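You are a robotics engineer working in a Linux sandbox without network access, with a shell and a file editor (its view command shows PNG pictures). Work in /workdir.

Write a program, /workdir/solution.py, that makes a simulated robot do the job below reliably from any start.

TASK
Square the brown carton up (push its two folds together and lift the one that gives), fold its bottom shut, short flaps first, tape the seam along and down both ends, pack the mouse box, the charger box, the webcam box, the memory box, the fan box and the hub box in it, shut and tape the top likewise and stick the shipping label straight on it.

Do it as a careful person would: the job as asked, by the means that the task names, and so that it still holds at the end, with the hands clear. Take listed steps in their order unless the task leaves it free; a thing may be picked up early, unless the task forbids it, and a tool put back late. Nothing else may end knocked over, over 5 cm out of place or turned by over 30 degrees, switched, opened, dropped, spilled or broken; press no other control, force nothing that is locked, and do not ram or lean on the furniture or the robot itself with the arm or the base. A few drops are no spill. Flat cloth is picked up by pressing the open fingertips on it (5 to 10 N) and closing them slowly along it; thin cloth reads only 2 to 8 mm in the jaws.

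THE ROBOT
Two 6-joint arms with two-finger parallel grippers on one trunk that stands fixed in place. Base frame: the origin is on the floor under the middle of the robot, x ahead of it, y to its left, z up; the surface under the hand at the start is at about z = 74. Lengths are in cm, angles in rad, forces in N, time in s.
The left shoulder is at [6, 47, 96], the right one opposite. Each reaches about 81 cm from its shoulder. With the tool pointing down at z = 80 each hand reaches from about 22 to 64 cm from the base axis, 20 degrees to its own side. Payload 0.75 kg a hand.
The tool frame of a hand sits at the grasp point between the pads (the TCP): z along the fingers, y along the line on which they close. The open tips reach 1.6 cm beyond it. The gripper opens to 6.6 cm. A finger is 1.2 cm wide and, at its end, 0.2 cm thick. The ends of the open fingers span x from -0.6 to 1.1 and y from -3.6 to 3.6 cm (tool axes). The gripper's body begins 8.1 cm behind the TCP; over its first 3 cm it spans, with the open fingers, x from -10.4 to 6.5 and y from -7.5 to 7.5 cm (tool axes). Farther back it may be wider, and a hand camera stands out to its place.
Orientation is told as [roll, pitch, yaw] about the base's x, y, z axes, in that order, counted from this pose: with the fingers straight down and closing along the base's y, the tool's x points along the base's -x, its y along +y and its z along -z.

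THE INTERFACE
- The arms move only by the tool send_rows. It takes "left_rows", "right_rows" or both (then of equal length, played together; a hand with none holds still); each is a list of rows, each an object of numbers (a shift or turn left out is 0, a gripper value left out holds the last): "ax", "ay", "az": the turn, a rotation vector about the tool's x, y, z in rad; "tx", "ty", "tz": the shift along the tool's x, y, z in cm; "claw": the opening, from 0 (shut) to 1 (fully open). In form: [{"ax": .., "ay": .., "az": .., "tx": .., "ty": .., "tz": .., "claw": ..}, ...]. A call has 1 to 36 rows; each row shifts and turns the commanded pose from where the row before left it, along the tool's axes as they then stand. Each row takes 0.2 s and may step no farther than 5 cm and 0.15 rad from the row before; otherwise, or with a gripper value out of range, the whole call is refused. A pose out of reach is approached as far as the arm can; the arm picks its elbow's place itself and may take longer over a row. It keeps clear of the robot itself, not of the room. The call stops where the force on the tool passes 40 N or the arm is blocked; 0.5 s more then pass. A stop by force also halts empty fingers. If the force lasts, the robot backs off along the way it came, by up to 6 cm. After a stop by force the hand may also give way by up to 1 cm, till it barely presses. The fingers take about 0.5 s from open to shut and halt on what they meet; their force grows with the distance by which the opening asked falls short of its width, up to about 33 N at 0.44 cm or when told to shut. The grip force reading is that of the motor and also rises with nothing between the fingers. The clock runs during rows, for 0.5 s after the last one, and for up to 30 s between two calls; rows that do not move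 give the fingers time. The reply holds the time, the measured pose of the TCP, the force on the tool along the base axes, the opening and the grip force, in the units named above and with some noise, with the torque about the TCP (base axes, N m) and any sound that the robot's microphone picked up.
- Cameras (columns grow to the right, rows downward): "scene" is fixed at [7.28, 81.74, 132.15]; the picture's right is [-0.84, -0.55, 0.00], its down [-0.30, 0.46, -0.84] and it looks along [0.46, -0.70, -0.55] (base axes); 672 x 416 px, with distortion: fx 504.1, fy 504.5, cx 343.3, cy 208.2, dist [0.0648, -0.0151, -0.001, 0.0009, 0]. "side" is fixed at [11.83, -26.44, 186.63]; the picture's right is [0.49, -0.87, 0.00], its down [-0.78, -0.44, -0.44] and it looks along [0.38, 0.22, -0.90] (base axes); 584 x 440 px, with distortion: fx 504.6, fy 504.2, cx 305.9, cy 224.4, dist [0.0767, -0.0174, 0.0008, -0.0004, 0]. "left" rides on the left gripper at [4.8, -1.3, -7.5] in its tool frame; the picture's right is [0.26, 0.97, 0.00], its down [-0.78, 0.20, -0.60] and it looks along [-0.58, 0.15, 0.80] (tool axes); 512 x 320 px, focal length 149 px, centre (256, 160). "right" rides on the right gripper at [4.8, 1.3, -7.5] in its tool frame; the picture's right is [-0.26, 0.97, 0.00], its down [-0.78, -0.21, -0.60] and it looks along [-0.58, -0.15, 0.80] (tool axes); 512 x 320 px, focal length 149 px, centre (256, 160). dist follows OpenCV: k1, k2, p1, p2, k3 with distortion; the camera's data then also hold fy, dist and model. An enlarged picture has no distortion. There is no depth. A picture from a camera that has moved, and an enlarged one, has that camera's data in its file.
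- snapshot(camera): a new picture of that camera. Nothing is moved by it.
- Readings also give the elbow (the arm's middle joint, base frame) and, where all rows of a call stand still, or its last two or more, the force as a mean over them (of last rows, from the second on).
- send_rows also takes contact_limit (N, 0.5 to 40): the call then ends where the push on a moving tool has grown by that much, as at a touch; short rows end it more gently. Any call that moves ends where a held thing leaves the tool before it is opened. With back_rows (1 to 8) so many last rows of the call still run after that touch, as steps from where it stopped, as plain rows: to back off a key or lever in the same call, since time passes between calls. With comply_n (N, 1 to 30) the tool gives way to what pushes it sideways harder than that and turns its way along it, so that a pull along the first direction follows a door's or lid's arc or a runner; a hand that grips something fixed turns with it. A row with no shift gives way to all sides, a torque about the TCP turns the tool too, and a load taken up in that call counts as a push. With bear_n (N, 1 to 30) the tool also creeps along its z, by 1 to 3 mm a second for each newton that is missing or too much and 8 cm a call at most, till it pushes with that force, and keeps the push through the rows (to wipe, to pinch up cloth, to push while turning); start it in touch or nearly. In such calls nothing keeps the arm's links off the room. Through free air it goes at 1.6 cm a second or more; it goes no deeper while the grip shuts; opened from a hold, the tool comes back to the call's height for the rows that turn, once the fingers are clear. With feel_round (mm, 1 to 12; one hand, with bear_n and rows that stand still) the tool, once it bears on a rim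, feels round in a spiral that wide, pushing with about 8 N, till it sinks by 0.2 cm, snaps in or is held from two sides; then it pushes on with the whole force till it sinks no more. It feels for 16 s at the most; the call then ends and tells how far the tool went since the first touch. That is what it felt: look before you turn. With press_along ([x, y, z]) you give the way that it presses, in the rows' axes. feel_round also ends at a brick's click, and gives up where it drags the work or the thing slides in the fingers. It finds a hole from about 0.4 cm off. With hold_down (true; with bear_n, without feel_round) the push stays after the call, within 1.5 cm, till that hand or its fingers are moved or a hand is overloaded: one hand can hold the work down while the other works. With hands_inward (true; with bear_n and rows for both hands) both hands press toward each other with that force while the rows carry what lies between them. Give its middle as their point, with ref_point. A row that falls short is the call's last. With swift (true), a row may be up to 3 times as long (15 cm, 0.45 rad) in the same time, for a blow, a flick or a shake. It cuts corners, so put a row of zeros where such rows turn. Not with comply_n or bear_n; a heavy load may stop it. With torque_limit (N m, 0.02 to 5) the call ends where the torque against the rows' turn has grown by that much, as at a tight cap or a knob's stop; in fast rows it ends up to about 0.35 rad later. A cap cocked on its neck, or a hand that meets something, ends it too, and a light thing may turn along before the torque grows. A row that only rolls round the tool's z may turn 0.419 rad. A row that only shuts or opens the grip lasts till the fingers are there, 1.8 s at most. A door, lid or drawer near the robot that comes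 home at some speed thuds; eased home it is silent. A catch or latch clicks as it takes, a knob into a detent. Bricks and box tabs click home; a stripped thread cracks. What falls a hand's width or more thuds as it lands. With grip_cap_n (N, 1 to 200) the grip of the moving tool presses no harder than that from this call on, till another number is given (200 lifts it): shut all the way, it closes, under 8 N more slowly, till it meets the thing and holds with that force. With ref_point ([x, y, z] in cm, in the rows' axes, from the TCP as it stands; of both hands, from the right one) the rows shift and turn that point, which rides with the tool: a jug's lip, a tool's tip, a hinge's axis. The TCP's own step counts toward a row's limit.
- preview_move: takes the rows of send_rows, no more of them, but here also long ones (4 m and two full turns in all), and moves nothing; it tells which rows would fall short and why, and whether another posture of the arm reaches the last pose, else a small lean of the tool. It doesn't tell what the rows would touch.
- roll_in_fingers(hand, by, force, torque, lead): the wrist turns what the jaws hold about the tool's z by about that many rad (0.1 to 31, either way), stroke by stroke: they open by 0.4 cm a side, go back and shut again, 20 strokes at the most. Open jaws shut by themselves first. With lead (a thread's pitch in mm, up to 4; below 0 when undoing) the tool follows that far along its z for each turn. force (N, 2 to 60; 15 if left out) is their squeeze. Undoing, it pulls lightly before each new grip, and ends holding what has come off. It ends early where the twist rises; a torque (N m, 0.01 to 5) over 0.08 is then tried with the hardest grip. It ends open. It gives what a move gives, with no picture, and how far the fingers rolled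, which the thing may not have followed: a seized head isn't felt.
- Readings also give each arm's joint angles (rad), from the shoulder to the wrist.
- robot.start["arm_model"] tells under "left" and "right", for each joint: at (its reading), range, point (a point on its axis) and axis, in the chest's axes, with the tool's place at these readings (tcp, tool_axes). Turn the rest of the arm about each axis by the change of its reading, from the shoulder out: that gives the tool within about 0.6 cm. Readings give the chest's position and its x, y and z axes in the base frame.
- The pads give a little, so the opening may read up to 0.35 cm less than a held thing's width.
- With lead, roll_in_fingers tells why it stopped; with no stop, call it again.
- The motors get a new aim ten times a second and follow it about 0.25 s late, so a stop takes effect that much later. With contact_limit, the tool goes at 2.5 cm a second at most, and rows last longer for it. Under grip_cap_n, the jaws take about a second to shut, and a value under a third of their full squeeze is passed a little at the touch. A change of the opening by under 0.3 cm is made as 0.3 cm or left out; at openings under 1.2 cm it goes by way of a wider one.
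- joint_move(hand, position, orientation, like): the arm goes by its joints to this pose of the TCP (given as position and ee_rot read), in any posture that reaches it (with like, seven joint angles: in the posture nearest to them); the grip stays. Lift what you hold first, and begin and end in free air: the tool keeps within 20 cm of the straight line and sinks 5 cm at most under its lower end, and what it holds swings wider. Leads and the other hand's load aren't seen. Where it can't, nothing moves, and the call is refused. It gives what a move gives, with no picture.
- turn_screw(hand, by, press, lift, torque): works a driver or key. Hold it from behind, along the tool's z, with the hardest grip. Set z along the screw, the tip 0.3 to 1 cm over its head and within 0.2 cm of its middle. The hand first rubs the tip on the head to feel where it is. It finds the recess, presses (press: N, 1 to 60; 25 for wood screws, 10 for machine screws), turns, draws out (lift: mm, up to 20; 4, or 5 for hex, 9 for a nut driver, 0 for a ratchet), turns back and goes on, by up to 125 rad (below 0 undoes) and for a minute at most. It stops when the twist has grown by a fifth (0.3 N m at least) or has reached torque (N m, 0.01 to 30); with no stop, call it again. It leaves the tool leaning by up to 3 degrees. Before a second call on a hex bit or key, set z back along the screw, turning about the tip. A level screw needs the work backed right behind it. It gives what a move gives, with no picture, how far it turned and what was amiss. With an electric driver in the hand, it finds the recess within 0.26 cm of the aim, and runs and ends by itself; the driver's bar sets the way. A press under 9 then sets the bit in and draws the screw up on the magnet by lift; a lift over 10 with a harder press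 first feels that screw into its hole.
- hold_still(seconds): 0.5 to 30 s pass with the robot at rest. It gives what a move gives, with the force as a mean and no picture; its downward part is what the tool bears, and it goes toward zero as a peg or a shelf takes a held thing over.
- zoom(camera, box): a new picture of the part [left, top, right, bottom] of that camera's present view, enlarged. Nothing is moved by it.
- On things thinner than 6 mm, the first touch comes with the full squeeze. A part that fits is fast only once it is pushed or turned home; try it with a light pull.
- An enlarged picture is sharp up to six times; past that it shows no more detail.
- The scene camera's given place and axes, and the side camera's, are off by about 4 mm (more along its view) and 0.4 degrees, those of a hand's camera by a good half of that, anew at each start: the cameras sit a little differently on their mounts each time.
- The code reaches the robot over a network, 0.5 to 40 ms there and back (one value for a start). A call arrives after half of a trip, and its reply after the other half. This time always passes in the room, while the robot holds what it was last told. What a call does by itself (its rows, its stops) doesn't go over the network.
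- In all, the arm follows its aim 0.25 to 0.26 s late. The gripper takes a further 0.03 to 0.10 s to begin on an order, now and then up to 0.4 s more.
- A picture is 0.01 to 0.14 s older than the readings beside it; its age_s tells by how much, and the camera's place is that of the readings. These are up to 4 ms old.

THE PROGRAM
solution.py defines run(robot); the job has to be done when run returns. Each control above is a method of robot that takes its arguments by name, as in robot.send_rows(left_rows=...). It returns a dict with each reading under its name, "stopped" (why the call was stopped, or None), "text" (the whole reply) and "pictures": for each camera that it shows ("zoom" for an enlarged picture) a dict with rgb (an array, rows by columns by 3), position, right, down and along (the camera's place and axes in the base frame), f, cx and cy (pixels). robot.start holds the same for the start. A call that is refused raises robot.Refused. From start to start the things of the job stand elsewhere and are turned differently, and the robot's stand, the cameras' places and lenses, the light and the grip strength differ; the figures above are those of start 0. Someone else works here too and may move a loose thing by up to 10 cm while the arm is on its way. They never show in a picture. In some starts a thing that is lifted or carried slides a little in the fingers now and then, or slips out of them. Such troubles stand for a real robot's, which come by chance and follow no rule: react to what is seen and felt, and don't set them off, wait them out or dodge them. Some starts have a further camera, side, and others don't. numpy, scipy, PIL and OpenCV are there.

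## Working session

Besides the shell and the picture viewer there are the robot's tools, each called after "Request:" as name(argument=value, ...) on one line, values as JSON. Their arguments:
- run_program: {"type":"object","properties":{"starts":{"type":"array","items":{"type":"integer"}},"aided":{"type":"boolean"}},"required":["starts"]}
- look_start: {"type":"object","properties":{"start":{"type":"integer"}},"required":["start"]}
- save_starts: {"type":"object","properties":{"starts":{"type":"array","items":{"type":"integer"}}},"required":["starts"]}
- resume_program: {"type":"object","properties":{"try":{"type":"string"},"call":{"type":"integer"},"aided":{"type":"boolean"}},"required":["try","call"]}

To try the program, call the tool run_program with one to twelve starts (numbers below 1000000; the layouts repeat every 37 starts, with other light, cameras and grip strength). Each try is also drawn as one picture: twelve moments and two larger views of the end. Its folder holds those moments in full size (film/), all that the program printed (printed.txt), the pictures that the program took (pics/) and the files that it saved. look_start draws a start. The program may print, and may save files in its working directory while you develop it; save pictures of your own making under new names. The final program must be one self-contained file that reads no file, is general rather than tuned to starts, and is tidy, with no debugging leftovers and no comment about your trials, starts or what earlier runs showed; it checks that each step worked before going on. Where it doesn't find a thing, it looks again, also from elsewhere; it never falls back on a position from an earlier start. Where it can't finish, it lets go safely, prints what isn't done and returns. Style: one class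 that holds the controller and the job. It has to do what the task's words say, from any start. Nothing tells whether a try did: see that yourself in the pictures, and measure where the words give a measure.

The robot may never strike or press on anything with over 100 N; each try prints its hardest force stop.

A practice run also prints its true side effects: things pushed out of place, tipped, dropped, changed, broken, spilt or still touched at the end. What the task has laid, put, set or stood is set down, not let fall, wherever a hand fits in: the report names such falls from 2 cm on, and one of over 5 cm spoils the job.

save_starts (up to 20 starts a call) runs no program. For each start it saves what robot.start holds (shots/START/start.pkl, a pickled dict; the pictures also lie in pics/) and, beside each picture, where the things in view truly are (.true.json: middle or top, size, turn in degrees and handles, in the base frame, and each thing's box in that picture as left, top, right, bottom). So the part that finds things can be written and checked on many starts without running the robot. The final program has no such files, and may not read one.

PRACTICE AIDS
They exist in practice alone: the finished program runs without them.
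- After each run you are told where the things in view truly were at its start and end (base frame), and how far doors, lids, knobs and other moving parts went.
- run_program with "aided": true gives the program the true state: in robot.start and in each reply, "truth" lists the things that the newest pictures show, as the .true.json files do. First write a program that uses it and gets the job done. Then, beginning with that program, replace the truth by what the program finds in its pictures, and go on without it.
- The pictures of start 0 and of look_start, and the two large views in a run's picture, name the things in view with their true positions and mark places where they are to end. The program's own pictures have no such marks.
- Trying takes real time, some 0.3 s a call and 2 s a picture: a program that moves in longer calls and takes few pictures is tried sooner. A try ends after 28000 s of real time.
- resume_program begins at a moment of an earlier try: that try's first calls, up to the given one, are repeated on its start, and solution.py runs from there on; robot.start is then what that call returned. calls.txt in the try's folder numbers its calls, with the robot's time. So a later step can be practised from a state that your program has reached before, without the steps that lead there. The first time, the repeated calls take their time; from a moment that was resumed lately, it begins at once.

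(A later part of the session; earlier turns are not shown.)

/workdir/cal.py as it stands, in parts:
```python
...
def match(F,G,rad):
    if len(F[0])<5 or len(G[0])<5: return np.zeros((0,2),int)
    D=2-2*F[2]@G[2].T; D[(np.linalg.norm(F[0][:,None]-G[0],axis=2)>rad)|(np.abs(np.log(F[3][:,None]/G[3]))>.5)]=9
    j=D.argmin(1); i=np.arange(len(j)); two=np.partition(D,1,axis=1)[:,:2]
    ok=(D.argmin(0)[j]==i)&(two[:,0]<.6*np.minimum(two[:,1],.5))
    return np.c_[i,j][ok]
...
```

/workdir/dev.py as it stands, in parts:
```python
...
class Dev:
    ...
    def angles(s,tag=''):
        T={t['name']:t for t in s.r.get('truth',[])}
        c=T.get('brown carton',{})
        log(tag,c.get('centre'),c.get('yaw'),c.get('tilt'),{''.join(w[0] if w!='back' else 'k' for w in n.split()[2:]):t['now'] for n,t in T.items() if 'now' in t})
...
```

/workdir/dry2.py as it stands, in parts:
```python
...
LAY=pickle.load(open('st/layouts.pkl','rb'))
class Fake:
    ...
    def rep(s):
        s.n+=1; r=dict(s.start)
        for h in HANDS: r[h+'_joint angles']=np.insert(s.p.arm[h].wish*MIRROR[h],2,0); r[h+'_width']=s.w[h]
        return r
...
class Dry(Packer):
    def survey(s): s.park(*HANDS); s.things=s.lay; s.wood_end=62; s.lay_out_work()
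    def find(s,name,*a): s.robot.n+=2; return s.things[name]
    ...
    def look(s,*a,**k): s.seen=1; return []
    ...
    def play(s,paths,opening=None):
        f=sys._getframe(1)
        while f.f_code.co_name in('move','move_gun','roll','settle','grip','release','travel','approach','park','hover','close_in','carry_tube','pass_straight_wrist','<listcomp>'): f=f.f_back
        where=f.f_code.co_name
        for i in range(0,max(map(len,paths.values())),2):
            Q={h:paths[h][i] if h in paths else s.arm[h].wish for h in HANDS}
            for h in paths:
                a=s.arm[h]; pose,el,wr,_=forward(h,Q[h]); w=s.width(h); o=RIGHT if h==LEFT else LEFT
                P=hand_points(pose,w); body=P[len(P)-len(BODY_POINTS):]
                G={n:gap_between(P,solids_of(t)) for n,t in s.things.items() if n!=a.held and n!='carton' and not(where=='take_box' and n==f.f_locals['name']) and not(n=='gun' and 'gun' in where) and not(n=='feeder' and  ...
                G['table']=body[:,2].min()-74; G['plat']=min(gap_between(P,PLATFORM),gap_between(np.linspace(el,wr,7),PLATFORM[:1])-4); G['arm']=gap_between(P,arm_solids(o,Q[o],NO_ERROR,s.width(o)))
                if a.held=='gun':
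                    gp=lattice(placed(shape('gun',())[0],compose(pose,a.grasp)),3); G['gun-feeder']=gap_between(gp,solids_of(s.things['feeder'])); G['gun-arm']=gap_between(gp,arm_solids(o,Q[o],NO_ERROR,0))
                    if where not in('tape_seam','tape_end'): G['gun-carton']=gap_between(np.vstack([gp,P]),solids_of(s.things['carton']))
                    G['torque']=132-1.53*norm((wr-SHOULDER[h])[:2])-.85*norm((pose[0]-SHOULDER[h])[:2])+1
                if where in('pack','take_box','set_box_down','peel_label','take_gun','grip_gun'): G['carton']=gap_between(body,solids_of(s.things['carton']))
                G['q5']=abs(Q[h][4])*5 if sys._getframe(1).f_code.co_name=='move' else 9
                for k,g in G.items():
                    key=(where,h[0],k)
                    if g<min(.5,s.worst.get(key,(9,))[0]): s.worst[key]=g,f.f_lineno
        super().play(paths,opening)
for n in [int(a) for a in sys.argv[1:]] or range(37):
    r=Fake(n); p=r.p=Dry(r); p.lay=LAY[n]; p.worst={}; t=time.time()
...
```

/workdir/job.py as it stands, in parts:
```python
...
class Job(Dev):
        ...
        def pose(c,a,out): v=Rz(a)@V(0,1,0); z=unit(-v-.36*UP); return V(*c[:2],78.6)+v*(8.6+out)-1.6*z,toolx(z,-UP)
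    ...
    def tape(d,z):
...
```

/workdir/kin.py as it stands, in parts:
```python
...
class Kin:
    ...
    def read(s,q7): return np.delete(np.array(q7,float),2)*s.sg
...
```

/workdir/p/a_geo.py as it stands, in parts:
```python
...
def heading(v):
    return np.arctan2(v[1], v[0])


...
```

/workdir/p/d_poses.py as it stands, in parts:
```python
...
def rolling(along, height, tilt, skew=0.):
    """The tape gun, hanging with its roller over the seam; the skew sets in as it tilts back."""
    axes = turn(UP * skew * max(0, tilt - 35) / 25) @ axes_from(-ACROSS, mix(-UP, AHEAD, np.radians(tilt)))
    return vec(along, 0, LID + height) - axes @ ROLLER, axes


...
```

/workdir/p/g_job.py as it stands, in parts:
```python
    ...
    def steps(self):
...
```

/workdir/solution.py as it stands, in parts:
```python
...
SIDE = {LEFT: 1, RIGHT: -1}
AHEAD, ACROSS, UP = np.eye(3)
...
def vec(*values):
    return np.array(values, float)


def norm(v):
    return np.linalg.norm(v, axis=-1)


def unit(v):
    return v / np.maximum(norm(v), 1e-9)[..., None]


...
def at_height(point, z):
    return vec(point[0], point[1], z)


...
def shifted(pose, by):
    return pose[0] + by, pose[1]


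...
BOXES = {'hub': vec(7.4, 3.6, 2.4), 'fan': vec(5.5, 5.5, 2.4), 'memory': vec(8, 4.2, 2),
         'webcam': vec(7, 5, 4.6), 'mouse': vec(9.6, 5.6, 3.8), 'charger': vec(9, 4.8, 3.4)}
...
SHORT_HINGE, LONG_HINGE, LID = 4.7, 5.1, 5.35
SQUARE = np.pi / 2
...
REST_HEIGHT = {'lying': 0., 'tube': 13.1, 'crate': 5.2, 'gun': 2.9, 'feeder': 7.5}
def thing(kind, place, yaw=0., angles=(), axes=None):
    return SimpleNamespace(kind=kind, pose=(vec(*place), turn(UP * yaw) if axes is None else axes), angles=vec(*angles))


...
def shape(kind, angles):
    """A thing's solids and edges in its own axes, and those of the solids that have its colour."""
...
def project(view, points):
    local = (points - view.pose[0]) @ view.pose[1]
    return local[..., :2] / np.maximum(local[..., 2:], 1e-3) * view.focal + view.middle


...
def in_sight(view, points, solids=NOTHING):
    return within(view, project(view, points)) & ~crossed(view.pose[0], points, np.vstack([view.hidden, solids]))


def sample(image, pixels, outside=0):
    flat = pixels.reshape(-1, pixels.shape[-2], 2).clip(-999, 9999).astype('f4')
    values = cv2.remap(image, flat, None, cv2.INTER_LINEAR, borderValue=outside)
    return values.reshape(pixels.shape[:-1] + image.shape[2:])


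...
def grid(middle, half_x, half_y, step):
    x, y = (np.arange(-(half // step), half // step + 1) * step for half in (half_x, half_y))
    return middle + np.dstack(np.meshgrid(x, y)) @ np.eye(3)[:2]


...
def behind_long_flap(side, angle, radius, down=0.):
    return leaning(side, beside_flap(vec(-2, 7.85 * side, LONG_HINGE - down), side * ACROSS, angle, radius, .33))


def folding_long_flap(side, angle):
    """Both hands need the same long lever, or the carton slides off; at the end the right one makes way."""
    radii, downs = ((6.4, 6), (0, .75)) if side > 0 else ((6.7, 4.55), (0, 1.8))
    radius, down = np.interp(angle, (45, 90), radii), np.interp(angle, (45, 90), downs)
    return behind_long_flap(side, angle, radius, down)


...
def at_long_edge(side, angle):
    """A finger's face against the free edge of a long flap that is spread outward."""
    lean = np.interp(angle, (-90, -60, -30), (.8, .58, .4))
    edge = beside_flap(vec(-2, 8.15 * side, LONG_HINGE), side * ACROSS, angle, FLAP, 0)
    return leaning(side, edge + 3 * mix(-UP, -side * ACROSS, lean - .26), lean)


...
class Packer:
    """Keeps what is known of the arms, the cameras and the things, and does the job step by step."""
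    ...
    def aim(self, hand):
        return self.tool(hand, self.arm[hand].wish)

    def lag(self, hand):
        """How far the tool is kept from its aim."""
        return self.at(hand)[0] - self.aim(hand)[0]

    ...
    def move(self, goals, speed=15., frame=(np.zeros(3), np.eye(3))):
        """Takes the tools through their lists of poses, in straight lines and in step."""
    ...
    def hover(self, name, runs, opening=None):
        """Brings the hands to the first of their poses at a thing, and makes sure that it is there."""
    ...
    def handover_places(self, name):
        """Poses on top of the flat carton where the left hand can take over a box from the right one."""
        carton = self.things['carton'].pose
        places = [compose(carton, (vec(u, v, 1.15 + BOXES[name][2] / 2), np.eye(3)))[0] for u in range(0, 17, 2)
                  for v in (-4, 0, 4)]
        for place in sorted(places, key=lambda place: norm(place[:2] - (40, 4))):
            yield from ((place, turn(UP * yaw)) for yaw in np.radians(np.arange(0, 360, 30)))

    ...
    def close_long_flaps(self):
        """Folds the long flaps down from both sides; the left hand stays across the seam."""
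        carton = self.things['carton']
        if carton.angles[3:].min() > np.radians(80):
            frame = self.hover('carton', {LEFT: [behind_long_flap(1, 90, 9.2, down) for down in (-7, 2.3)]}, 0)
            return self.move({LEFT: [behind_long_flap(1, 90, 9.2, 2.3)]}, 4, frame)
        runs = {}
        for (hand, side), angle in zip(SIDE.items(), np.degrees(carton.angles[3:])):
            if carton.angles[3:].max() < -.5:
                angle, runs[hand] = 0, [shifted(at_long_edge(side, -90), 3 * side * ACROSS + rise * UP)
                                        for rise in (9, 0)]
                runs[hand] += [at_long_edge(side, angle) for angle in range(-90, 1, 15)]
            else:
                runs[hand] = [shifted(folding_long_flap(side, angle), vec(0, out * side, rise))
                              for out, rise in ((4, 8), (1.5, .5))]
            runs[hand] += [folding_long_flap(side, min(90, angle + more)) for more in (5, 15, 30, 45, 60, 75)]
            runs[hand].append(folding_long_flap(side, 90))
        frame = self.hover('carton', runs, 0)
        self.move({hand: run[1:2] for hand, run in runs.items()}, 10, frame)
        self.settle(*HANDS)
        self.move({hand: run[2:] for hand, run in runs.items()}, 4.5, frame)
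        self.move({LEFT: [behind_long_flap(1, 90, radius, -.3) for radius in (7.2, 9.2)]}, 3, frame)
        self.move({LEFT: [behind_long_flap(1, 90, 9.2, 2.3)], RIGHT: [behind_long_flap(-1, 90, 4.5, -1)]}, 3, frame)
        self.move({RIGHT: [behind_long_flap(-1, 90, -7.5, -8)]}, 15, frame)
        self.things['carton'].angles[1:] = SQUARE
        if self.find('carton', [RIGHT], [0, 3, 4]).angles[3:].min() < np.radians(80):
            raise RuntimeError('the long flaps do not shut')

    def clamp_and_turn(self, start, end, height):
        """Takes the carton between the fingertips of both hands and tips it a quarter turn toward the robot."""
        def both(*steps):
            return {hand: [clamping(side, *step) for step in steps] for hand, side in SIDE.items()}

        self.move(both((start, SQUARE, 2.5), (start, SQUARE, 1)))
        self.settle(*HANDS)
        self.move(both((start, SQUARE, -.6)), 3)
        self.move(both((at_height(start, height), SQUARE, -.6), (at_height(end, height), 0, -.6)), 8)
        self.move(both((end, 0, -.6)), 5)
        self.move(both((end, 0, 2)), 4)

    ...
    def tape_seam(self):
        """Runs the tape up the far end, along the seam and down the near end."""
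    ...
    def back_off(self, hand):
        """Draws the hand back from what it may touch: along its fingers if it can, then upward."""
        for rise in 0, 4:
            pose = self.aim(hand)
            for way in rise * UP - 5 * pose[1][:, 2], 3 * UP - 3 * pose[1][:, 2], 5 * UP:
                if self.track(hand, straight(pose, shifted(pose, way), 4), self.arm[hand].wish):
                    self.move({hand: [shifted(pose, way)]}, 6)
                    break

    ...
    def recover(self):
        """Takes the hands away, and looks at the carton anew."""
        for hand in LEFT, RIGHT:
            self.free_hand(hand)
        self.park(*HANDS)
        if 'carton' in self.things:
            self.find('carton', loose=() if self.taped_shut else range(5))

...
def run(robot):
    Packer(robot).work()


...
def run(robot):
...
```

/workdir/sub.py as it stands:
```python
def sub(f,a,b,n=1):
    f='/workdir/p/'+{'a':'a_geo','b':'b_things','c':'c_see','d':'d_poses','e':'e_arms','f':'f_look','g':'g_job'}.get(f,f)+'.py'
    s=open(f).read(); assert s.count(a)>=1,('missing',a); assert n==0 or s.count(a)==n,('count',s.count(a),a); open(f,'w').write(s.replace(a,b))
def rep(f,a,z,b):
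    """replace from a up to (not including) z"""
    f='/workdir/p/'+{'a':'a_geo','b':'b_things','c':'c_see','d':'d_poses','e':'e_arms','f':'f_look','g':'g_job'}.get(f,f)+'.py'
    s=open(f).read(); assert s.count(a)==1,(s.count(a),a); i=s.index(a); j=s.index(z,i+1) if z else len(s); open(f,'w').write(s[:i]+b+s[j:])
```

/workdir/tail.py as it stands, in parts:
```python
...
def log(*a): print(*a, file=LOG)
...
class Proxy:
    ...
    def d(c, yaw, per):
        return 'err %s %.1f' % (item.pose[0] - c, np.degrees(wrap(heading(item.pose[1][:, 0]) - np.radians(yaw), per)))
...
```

```bash
cd /workdir && cat > /tmp/e1.py <<'E'
from sub import *
rep('g',"        carton = self.things['carton']\n        if carton.angles[3:].min() > np.radians(80):","        frame = self.hover('carton', runs, 0)\n        self.move({hand: run[1:2] for hand, run in runs.items()}, 10","""        if self.taped_shut:
            frame = self.hover('carton', {LEFT: [behind_long_flap(1, 90, 9.2, down) for down in (-7, 2.3)]}, 0)
            return self.move({LEFT: [behind_long_flap(1, 90, 9.2, 2.3)]}, 4, frame)
        runs = {}
        for hand, side in SIDE.items():
            if self.things['carton'].angles[3:].max() < -.5:
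                runs[hand] = [shifted(at_long_edge(side, -90), 3 * side * ACROSS + rise * UP) for rise in (9, 0)]
                runs[hand] += [at_long_edge(side, angle) for angle in range(-90, 1, 15)]
            else:
                runs[hand] = [shifted(folding_long_flap(side, 0), vec(0, out * side, rise))
                              for out, rise in ((4, 8), (1.5, .5))]
            runs[hand] += [folding_long_flap(side, angle) for angle in (5, 15, 30, 45, 60, 75, 90)]
""")
rep('g',"        if self.find('carton', [RIGHT], [0, 3, 4])","\n    def clamp_and_turn","""        self.check_seam()

    def check_seam(self):
        \"\"\"Makes sure that the right hand sees the dark line where the long flaps meet.\"\"\"
        place, axes = self.find('carton', [RIGHT], [0]).pose
        points = place + grid(LID * UP, 9.5, 4, .1)[:, ::10] @ axes.T
        for view in self.look(place + LID * UP, 16, [RIGHT], fixed=False):
            seen = in_sight(view, points.reshape(-1, 3)).reshape(points.shape[:2]).all(0)
            shades = sample(view.shades.mean(2), project(view, points))
            darkness = cv2.morphologyEx(shades, cv2.MORPH_BLACKHAT, np.ones((15, 1), 'u1')).max(0)
            if seen.any() and np.median(darkness[seen]) < .1:
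                raise RuntimeError('the long flaps do not shut')
""")
rep('g',"""        \"\"\"Draws the hand back from what it may touch""","        for rise in 0, 4:","""        \"\"\"Stops pressing on what the hand may touch, and draws it back: along its fingers if it can, then upward.\"\"\"
        if norm(self.lag(hand)) > .6:
            self.move({hand: [shifted(self.aim(hand), min(2 * norm(self.lag(hand)), 4) * unit(self.lag(hand)))]}, 6)
""")
sub('g',"""            self.find('carton', loose=() if self.taped_shut else range(5))""","""            flaps = () if self.taped_shut else range(1, 5)
            self.find('carton', loose=[0] if self.things['carton'].kind == 'lying' else flaps)""")
E
python3 /tmp/e1.py; cat > x/tol.py <<'E'
import sys; sys.argv=sys.argv[:1]+['99']
src=open('dry2.py').read(); exec(src[:src.index('for n in [int')])
import copy as cp
for n in (0,9):
  for kind in 'tube','crate':
    print('layout',n,kind)
    for dx,dy in (0,0),(0,3),(0,6),(0,-3),(-2,0),(2,0),(-2,3),(2,3):
        row=''
        for yaw in -12,-9,-6,-3,0,3,6,9,12:
            r=Fake(n); p=r.p=Dry(r); p.lay=cp.deepcopy(LAY[n]); p.worst={}; p.survey(); p.things={k:v for k,v in p.things.items() if k not in BOXES}; p.things['gun'].pose=p.gun_home
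            p.things['carton']=thing(kind,at_height(p.tape_place+(dx,dy,0),74+REST_HEIGHT[kind]),np.radians(yaw),(0,SQUARE,SQUARE,0,0)); p.check_tape=lambda:0
            p.play=lambda *a,**k: Packer.play(p,*a,**k)
            try: p.tape_seam(); row+='   . '
            except RuntimeError as e: row+='%5s'%([x.lineno for x in traceback.extract_tb(e.__traceback__) if x.name=='tape_seam'][0])
        print('  %2d %2d'%(dx,dy),row,flush=True)
E
time ./px tol; ./build final; grep -n "def tape_seam" solution.py; cat p/[a-z]_*.py | grep -n -A26 "def tape_seam"
```

```text
layout 0 tube
   0  0  1939   .    .    .    .    .    .    .    . 
   0  3  1939   .    .    .    .    .    .    .    . 
   0  6  1939 1939   .    .    .    .    .    .  1925
   0 -3  1939   .    .    .    .    .    .    .    . 
  -2  0  1939 1939   .    .    .    .    .    .    . 
   2  0    .    .    .    .    .    .    .    .    . 
  -2  3  1939 1939   .    .    .    .    .    .    . 
   2  3  1939   .    .    .    .    .    .    .  1925
layout 0 crate
   0  0  1939   .    .    .    .    .    .    .    . 
   0  3  1939 1939   .    .    .    .    .    .    . 
   0  6  1939 1939   .    .    .    .    .    .    . 
   0 -3  1939   .    .    .    .    .    .    .    . 
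  -2  0  1939 1939   .    .    .    .    .    .    . 
   2  0  1939   .    .    .    .    .    .    .    . 
  -2  3  1939 1939   .    .    .    .    .    .    . 
   2  3  1939   .    .    .    .    .    .    .    . 
layout 9 tube
   0  0  1939   .    .    .    .    .    .    .    . 
   0  3  1939 1939   .    .    .    .    .    .  1925
   0  6  1939 1939   .    .    .    .    .  1925 1925
   0 -3  1939   .    .    .    .    .    .    .    . 
  -2  0  1939 1939   .    .    .    .    .    .    . 
   2  0  1939   .    .    .    .    .    .    .  1925
  -2  3  1939 1939   .    .    .    .    .    .    . 
   2  3  1939   .    .    .    .    .    .  1925 1925
layout 9 crate
   0  0  1939 1939   .    .    .    .    .    .    . 
   0  3  1939 1939   .    .    .    .    .    .    . 
   0  6  1939 1939   .    .    .    .    .    .  1928
   0 -3  1939   .    .    .    .    .    .    .    . 
  -2  0  1939 1939   .    .    .    .    .    .    . 
   2  0  1939   .    .    .    .    .    .    .    . 
  -2  3  1939 1939 1939   .    .    .    .    .    . 
   2  3  1939   .    .    .    .    .    .    .  1925
1922:    def tape_seam(self):
1921:    def tape_seam(self):
1922-        """Runs the tape up the far end, along the seam and down the near end."""
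1923-        self.close_long_flaps()
1924-        self.take_gun()
1925-        self.roll(10, (13.3, 3, 10))
1926-        self.gauge_gun()
1927-        frame = self.find('carton').pose
1928-        self.tape_end(1, 8, 1.1)
1929-        self.roll(5, (13, 3, 10), (10, 3, 10))
1930-        self.roll(2.5, (10, -.3, 10))
1931-        self.feel_roller()
1932-        self.roll(3, (10, -.6, 10), (5, -.6, 10))
1933-        self.taped_shut = True
1934-        self.move({LEFT: [leaning(1, vec(-2, across, LID + rise))
1935-                          for across, rise in ((-1.3, 1.5), (5.5, 1.5), (5.5, -2))]}, 7, frame)
1936-        self.roll(4, (-10.7, -.6, 10))
1937-        self.feel_roller()
1938-        self.roll(3, (-11, 1.5, 10), (-14, 1.5, 15))
1939-        self.roll(8, (-14, .5, 35))
1940-        self.tape_end(-1, 60, .87)
1941-        self.roll(6, (-16, -2, 40), (-17, 9, 20))
1942-        self.move({LEFT: [leaning(1, vec(-2, 16, LID + 8))]}, 15, frame)
1943-        self.move_gun([shifted(rolling(-8, 12, -40), -16 * ACROSS)], 15, frame)
1944-        self.put_gun_back()
1945-        self.slide_gun_home()
1946-        self.find('carton')
1947-        self.check_tape()
real	5m48.606s
user	5m46.989s
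sys	0m0.380s
```

```bash
cd /workdir && cat > /tmp/e1.py <<'E'
from sub import *
sub('d',"max(0, tilt - 35) / 25","max(0, tilt - 10) / 50")
E
python3 /tmp/e1.py; sed -i 's/for n in (0,9):/for n in (9,):/; s/(0,0),(0,3),(0,6),(0,-3),(-2,0),(2,0),(-2,3),(2,3)/(0,0),(0,4),(-2,3)/; s/-12,-9,-6,-3,0,3,6,9,12/-15,-12,-9,-6,0,9/' x/tol.py; ./px tol; python3 - <<'E'
import sys; sys.argv=['x','99']
src=open('dry2.py').read(); exec(src[:src.index('for n in [int')])
import copy as cp
for kind in 'tube','crate':
    r=Fake(0); p=r.p=Dry(r); p.lay=cp.deepcopy(LAY[0]); p.worst={}; p.survey(); p.things={k:v for k,v in p.things.items() if k not in BOXES}
    p.things['carton']=thing(kind,at_height(p.tape_place,74+REST_HEIGHT[kind]),0,(0,SQUARE,SQUARE,0,0)); p.check_tape=lambda:0
    p.play=lambda *a,**k: Packer.play(p,*a,**k)
    def roll(speed,*steps):
        Packer.roll(p,speed,*steps); print(kind,steps[-1],p.arm[RIGHT].wish,'skew %.2f'%(heading(-p.things['gun'].pose[1][:,2])-SQUARE))
    p.roll=roll; p.tape_seam()
E
```

```text
layout 9 tube
   0  0    .    .    .    .    .    . 
   0  4    .    .    .    .    .    . 
  -2  3    .    .    .    .    .    . 
layout 9 crate
   0  0    .    .    .    .    .    . 
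   0  4    .    .    .    .    .    . 
  -2  3  1941   .    .    .    .    . 
tube (13.3, 3, 10) [0.44 0.51 1.21 1.64 1.14 1.23] skew 0.00
tube (13.3, -4.1, 8) [0.43 0.6  1.3  1.72 1.16 1.07] skew 0.00
tube (10, 3, 10) [0.47 0.41 1.38 1.68 1.11 1.15] skew 0.00
tube (10, -0.3, 10) [0.47 0.44 1.45 1.73 1.13 1.05] skew 0.00
tube (5, -0.6, 10) [0.52 0.3  1.67 1.79 1.09 0.94] skew 0.00
tube (-10.7, -0.6, 10) [ 0.79 -0.07  2.17  2.04  0.91  0.7 ] skew 0.00
tube (-14, 1.5, 15) [ 0.92 -0.21  2.24  2.1   0.78  0.62] skew 0.01
tube (-14, 0.5, 35) [ 1.12 -0.27  2.41  2.38  0.72  0.01] skew 0.02
tube (-13.3, -2.5, 60) [ 1.35 -0.1   2.6   2.81  0.96 -0.85] skew 0.05
tube (-17, 9, 20) [ 1.07 -0.38  2.14  1.9   0.54  0.85] skew 0.01
crate (13.3, 3, 10) [0.44 0.59 1.35 1.74 1.16 0.99] skew 0.00
crate (13.3, -4.1, 8) [0.43 0.72 1.38 1.8  1.2  0.86] skew 0.00
crate (10, 3, 10) [0.47 0.49 1.52 1.78 1.15 0.91] skew 0.00
crate (10, -0.3, 10) [0.47 0.55 1.55 1.82 1.17 0.82] skew 0.00
crate (5, -0.6, 10) [0.52 0.43 1.77 1.9  1.16 0.7 ] skew 0.00
crate (-10.7, -0.6, 10) [0.79 0.11 2.28 2.21 1.07 0.41] skew 0.00
crate (-14, 1.5, 15) [ 0.92 -0.03  2.38  2.31  0.97  0.3 ] skew 0.00
crate (-14, 0.5, 35) [ 1.12 -0.04  2.52  2.57  0.99 -0.27] skew 0.03
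crate (-13.3, -2.5, 60) [ 1.35  0.26  2.63  2.86  1.33 -0.98] skew 0.05
crate (-17, 9, 20) [ 1.07 -0.28  2.34  2.27  0.69  0.4 ] skew 0.01
```

```bash
cd /workdir && cat > x/rat.py <<'E'
import glob,re,sys,numpy as np,collections
R=collections.defaultdict(list)
for f in sorted(glob.glob('runs/%s/log.txt'%sys.argv[1])):
    for l in open(f):
        m=re.match(r'\s+(\d+) (spot|MISS) (\w+) .* q([\d.]+) c([-\d.]+) moved ([\d.]+) \| err \[([^\]]*)\] ([-\d.]+).*\| (\S+)',l)
        if not m or 'peel_label' in m[9] or 'locate' in m[9]: continue
        e=np.linalg.norm(np.array(m[7].split(),float)); ok=e<1.2 and abs(float(m[8]))<8
        k=m[3] if m[3] in('gun','carton','feeder','label') else 'box'
        R[k,ok,float(m[6])<.7].append((round(float(m[4])+float(m[5])/2,2),f[5:-8]+':'+m[1]+':'+m[3]+':'+m[9].split(':')[0]+' e%.1f'%e))
for k in sorted(R):
    v=sorted(R[k],reverse=not k[1]); print(k[0],'TRUE' if k[1] else 'false','near' if k[2] else 'far',len(v),[x[0] for x in v[:8]],[x[1] for x in v[:2]])
E
./px rat '09[0-6]_*'
```

```text
box false far 18 [1.22, 1.15, 1.12, 1.06, 1.05, 0.9, 0.89, 0.89] ['096_start117:121:hub:hover e1.9', '096_start117:109:hub:find_fallen e9.3']
box false near 3 [1.28, 1.27, 0.69] ['096_start117:124:hub:hover e1.7', '096_start117:127:hub:close_in e1.5']
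box TRUE far 17 [0.78, 0.97, 1.14, 1.2, 1.21, 1.21, 1.25, 1.27] ['093_start18:135:webcam:<genexpr> e0.9', '092_start24:653:hub:<genexpr> e1.0']
box TRUE near 585 [0.95, 1.01, 1.03, 1.04, 1.06, 1.07, 1.08, 1.08] ['093_start27:398:hub:hover e0.3', '093_start27:429:fan:hover e0.3']
carton false far 12 [0.95, 0.78, 0.55, 0.54, 0.48, 0.46, 0.45, 0.42] ['096_start112:245:carton:recover e2.7', '096_start112:253:carton:hover e2.2']
carton false near 3 [0.83, 0.68, 0.3] ['096_start112:290:carton:hover e2.7', '096_start112:250:carton:hover e2.7']
carton TRUE far 187 [0.9, 0.91, 0.91, 0.91, 0.94, 0.94, 0.95, 0.96] ['092_start27:259:carton:break_open e0.4', '092_start34:157:carton:drag_carton e0.3']
carton TRUE near 818 [0.82, 0.84, 0.88, 0.88, 0.89, 0.92, 0.93, 0.93] ['092_start27:240:carton:hover e0.3', '092_start27:162:carton:hover e0.3']
feeder TRUE near 22 [1.04, 1.09, 1.1, 1.12, 1.12, 1.14, 1.15, 1.2] ['096_start118:721:feeder:hover e0.1', '096_start112:727:feeder:hover e0.5']
gun false far 10 [0.93, 0.9, 0.88, 0.85, 0.79, 0.77, 0.74, 0.73] ['096_start114:464:gun:let_go_of_gun e4.2', '096_start116:311:gun:find_fallen e4.6']
gun TRUE far 17 [0.96, 0.98, 1.01, 1.05, 1.07, 1.07, 1.09, 1.1] ['096_start114:371:gun:let_go_of_gun e0.1', '096_start114:410:gun:let_go_of_gun e0.1']
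gun TRUE near 199 [0.92, 0.93, 0.96, 0.96, 0.96, 0.96, 0.98, 0.98] ['096_start114:554:gun:hover e0.2', '096_start114:515:gun:hover e0.1']
label TRUE far 1 [1.33] ['096_start113:695:label:press_label e0.6']
label TRUE near 19 [1.22, 1.26, 1.27, 1.29, 1.3, 1.32, 1.34, 1.34] ['092_start26:761:label:press_label e0.5', '093_start12:765:label:press_label e0.5']
```

```bash
cd /workdir && ./sl 096_start117 1 | cut -c1-200 | sed -n 1,40p | grep -A22 STOPPED; grep -E "^ +3(5|6|7)[0-9] (spot|MISS) hub" runs/096_start118/log.txt | cut -c1-180
```

```text
 STOPPED 102 stopped in row 3 (left hand): the held thing left the tool; the commanded pose is now the measured one
ERROR 1 102 RuntimeError('the arm stopped short (stopped in row 3 (left hand): the held thing left the tool; the commanded pose is now the measured one)') ['make_room:1432', 'move_box:1423', 'take_box
RECOVER 102
 109 spot hub hub [64.24 8.47 75.2] yaw -66.5 q0.99 c0.82 moved 0.5 | err [0.04 -0.23 0.] -0.5 tilt 0 | find_fallen:1207 free_hand:2051 recover:2056
 109 spot hub hub [63.74 9.3 76.1] yaw -66.5 q0.85 c0.79 moved 1.3 | err [-0.46 0.6 0.9] -0.5 tilt 0 | find_fallen:1207 free_hand:2051 recover:2056
 109 spot hub hub [62.07 12.97 78.4] yaw -64.4 q0.82 c0.61 moved 5.3 | err [-2.13 4.27 3.2] 1.6 tilt 0 | find_fallen:1207 free_hand:2051 recover:2056
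 109 spot hub hub [60.34 15.87 79.7] yaw -61.9 q0.84 c0.61 moved 8.7 | err [-3.86 7.17 4.5] 4.1 tilt 0 | find_fallen:1207 free_hand:2051 recover:2056
 115 spot carton lying [43.12 12.68 74.] yaw -89.7 [88. 0. -0. 1. 1.] q0.89 c0.69 moved 0.1 | err [0.12 -0.32 -0.2] 0.3 | recover:2059 recover:2190 <genexpr>:2074
STEP 1 make room wood_end 71.0 y0 17 call 115 t 198 real 163
 118 spot hub hub [65.72 11.43 75.2] yaw -60.6 q0.82 c0.49 moved 3.3 | err [0.52 -2.47 0.] 5.4 tilt 0 | hover:1219 close_in:1227 take_box:1381
 121 spot hub hub [66.3 13.76 75.2] yaw -64.3 q0.95 c0.54 moved 2.4 | err [0.7 -1.74 0.] 1.7 tilt 0 | hover:1219 close_in:1227 take_box:1381
 124 spot hub hub [66.21 13.95 75.2] yaw -64.7 q0.98 c0.61 moved 0.2 | err [0.61 -1.55 0.] 1.3 tilt 0 | hover:1219 close_in:1227 take_box:1381
 127 spot hub hub [66.13 14.07 75.2] yaw -66.0 q0.99 c0.57 moved 0.1 | err [0.53 -1.43 0.] 0.0 tilt 0 | close_in:1230 take_box:1381 move_box:1423
 139 spot hub hub [34.75 56.49 75.2] yaw 28.6 q1.00 c0.57 moved 0.9 | err [-0.05 -0.31 0.] 0.6 tilt 0 | set_box_down:1414 move_box:1424 make_room:1432
   351 spot hub hub [46.9  56.74 75.2 ] yaw -2.0 q0.99 c0.58 moved 0.9 | err [-0.2  -0.06  0.  ] 0.0 tilt 0 | find_fallen:1207 free_hand:2051 recover:2056
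   351 spot hub hub [46.19 57.4  76.1 ] yaw -2.6 q0.79 c0.52 moved 1.7 | err [-0.91  0.6   0.9 ] -0.6 tilt 0 | find_fallen:1207 free_hand:2051 recover:2056
   351 MISS hub hub [42.71 60.47 78.4 ] yaw -14.1 q0.68 c0.34 moved 6.2 | err [-4.39  3.67  3.2 ] -12.1 tilt 0 | find_fallen:1207 free_hand:2051 recover:2056
   351 MISS hub hub [37.04 53.03 79.7 ] yaw -33.1 q0.79 c0.20 moved 11.4 | err [-10.06  -3.77   4.5 ] -31.1 tilt 0 | find_fallen:1207 free_hand:2051 recover:2056
   359 spot hub hub [46.83 56.74 75.2 ] yaw -2.6 q1.00 c0.67 moved 0.1 | err [-0.27 -0.06  0.  ] -0.6 tilt 0 | hover:1219 close_in:1227 take_box:1381
   363 spot hub hub [46.82 56.75 75.2 ] yaw -2.6 q1.00 c0.76 moved 0.0 | err [-0.28 -0.05  0.  ] -0.6 tilt 0 | close_in:1230 take_box:1381 pack:1449
```

```bash
cd /workdir && ls runs/096_start118/*tape.jpg; python3 - <<'E'
import cv2,numpy as np,glob
ims=[cv2.imread(f) for f in sorted(glob.glob('runs/096_start118/*tape.jpg'))[1:]]
cv2.imwrite('v/m.png',np.vstack(ims))
E
./sl 096_start118 16 v | cut -c1-170 | sed -n '/ 571 /,/ 585 /p'; ls runs/096_start118/pics | sed -n 1,3p; ls runs/096_start118/pics | wc -l
```

```text
runs/096_start118/f0298_tape.jpg
runs/096_start118/f0621_tape.jpg
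runs/096_start118/f0718_tape.jpg
000_left.json
000_left.png
000_right.json
526
```

View /workdir/v/m.png

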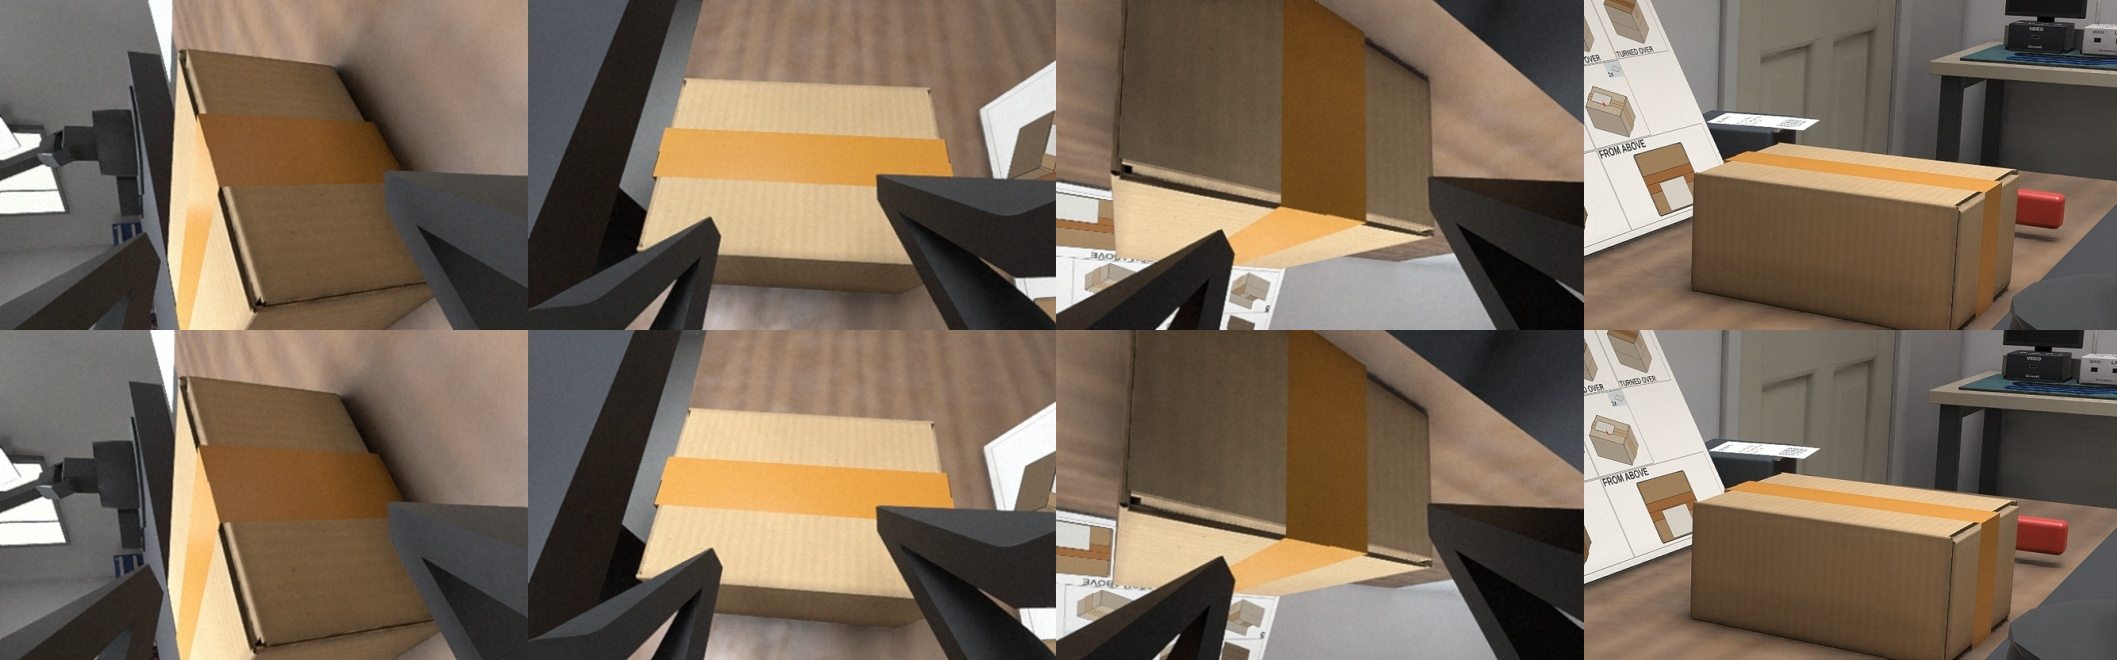

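```bash
cd /workdir && ls runs/096_start118/pics | grep png | awk -F_ '$1>=608 && $1<=622 || $1>=705 && $1<=719' | tr '\n' ' '; python3 - <<'E'
import cv2,numpy as np
im=cv2.imread('v/m.png')
a=[cv2.resize(im[y+90:y+230,850:1000],None,fx=3,fy=3,interpolation=cv2.INTER_CUBIC) for y in (0,330)]
b=[cv2.resize(im[y+110:y+250,1680:1830],None,fx=3,fy=3,interpolation=cv2.INTER_CUBIC) for y in (0,330)]
cv2.imwrite('v/m2.png',np.hstack(a+b))
E
```

```text
608_zoom.png 609_zoom.png 614_zoom.png 615_zoom.png 616_zoom.png 622_zoom.png 708_zoom.png 709_zoom.png 714_zoom.png 715_zoom.png 
```

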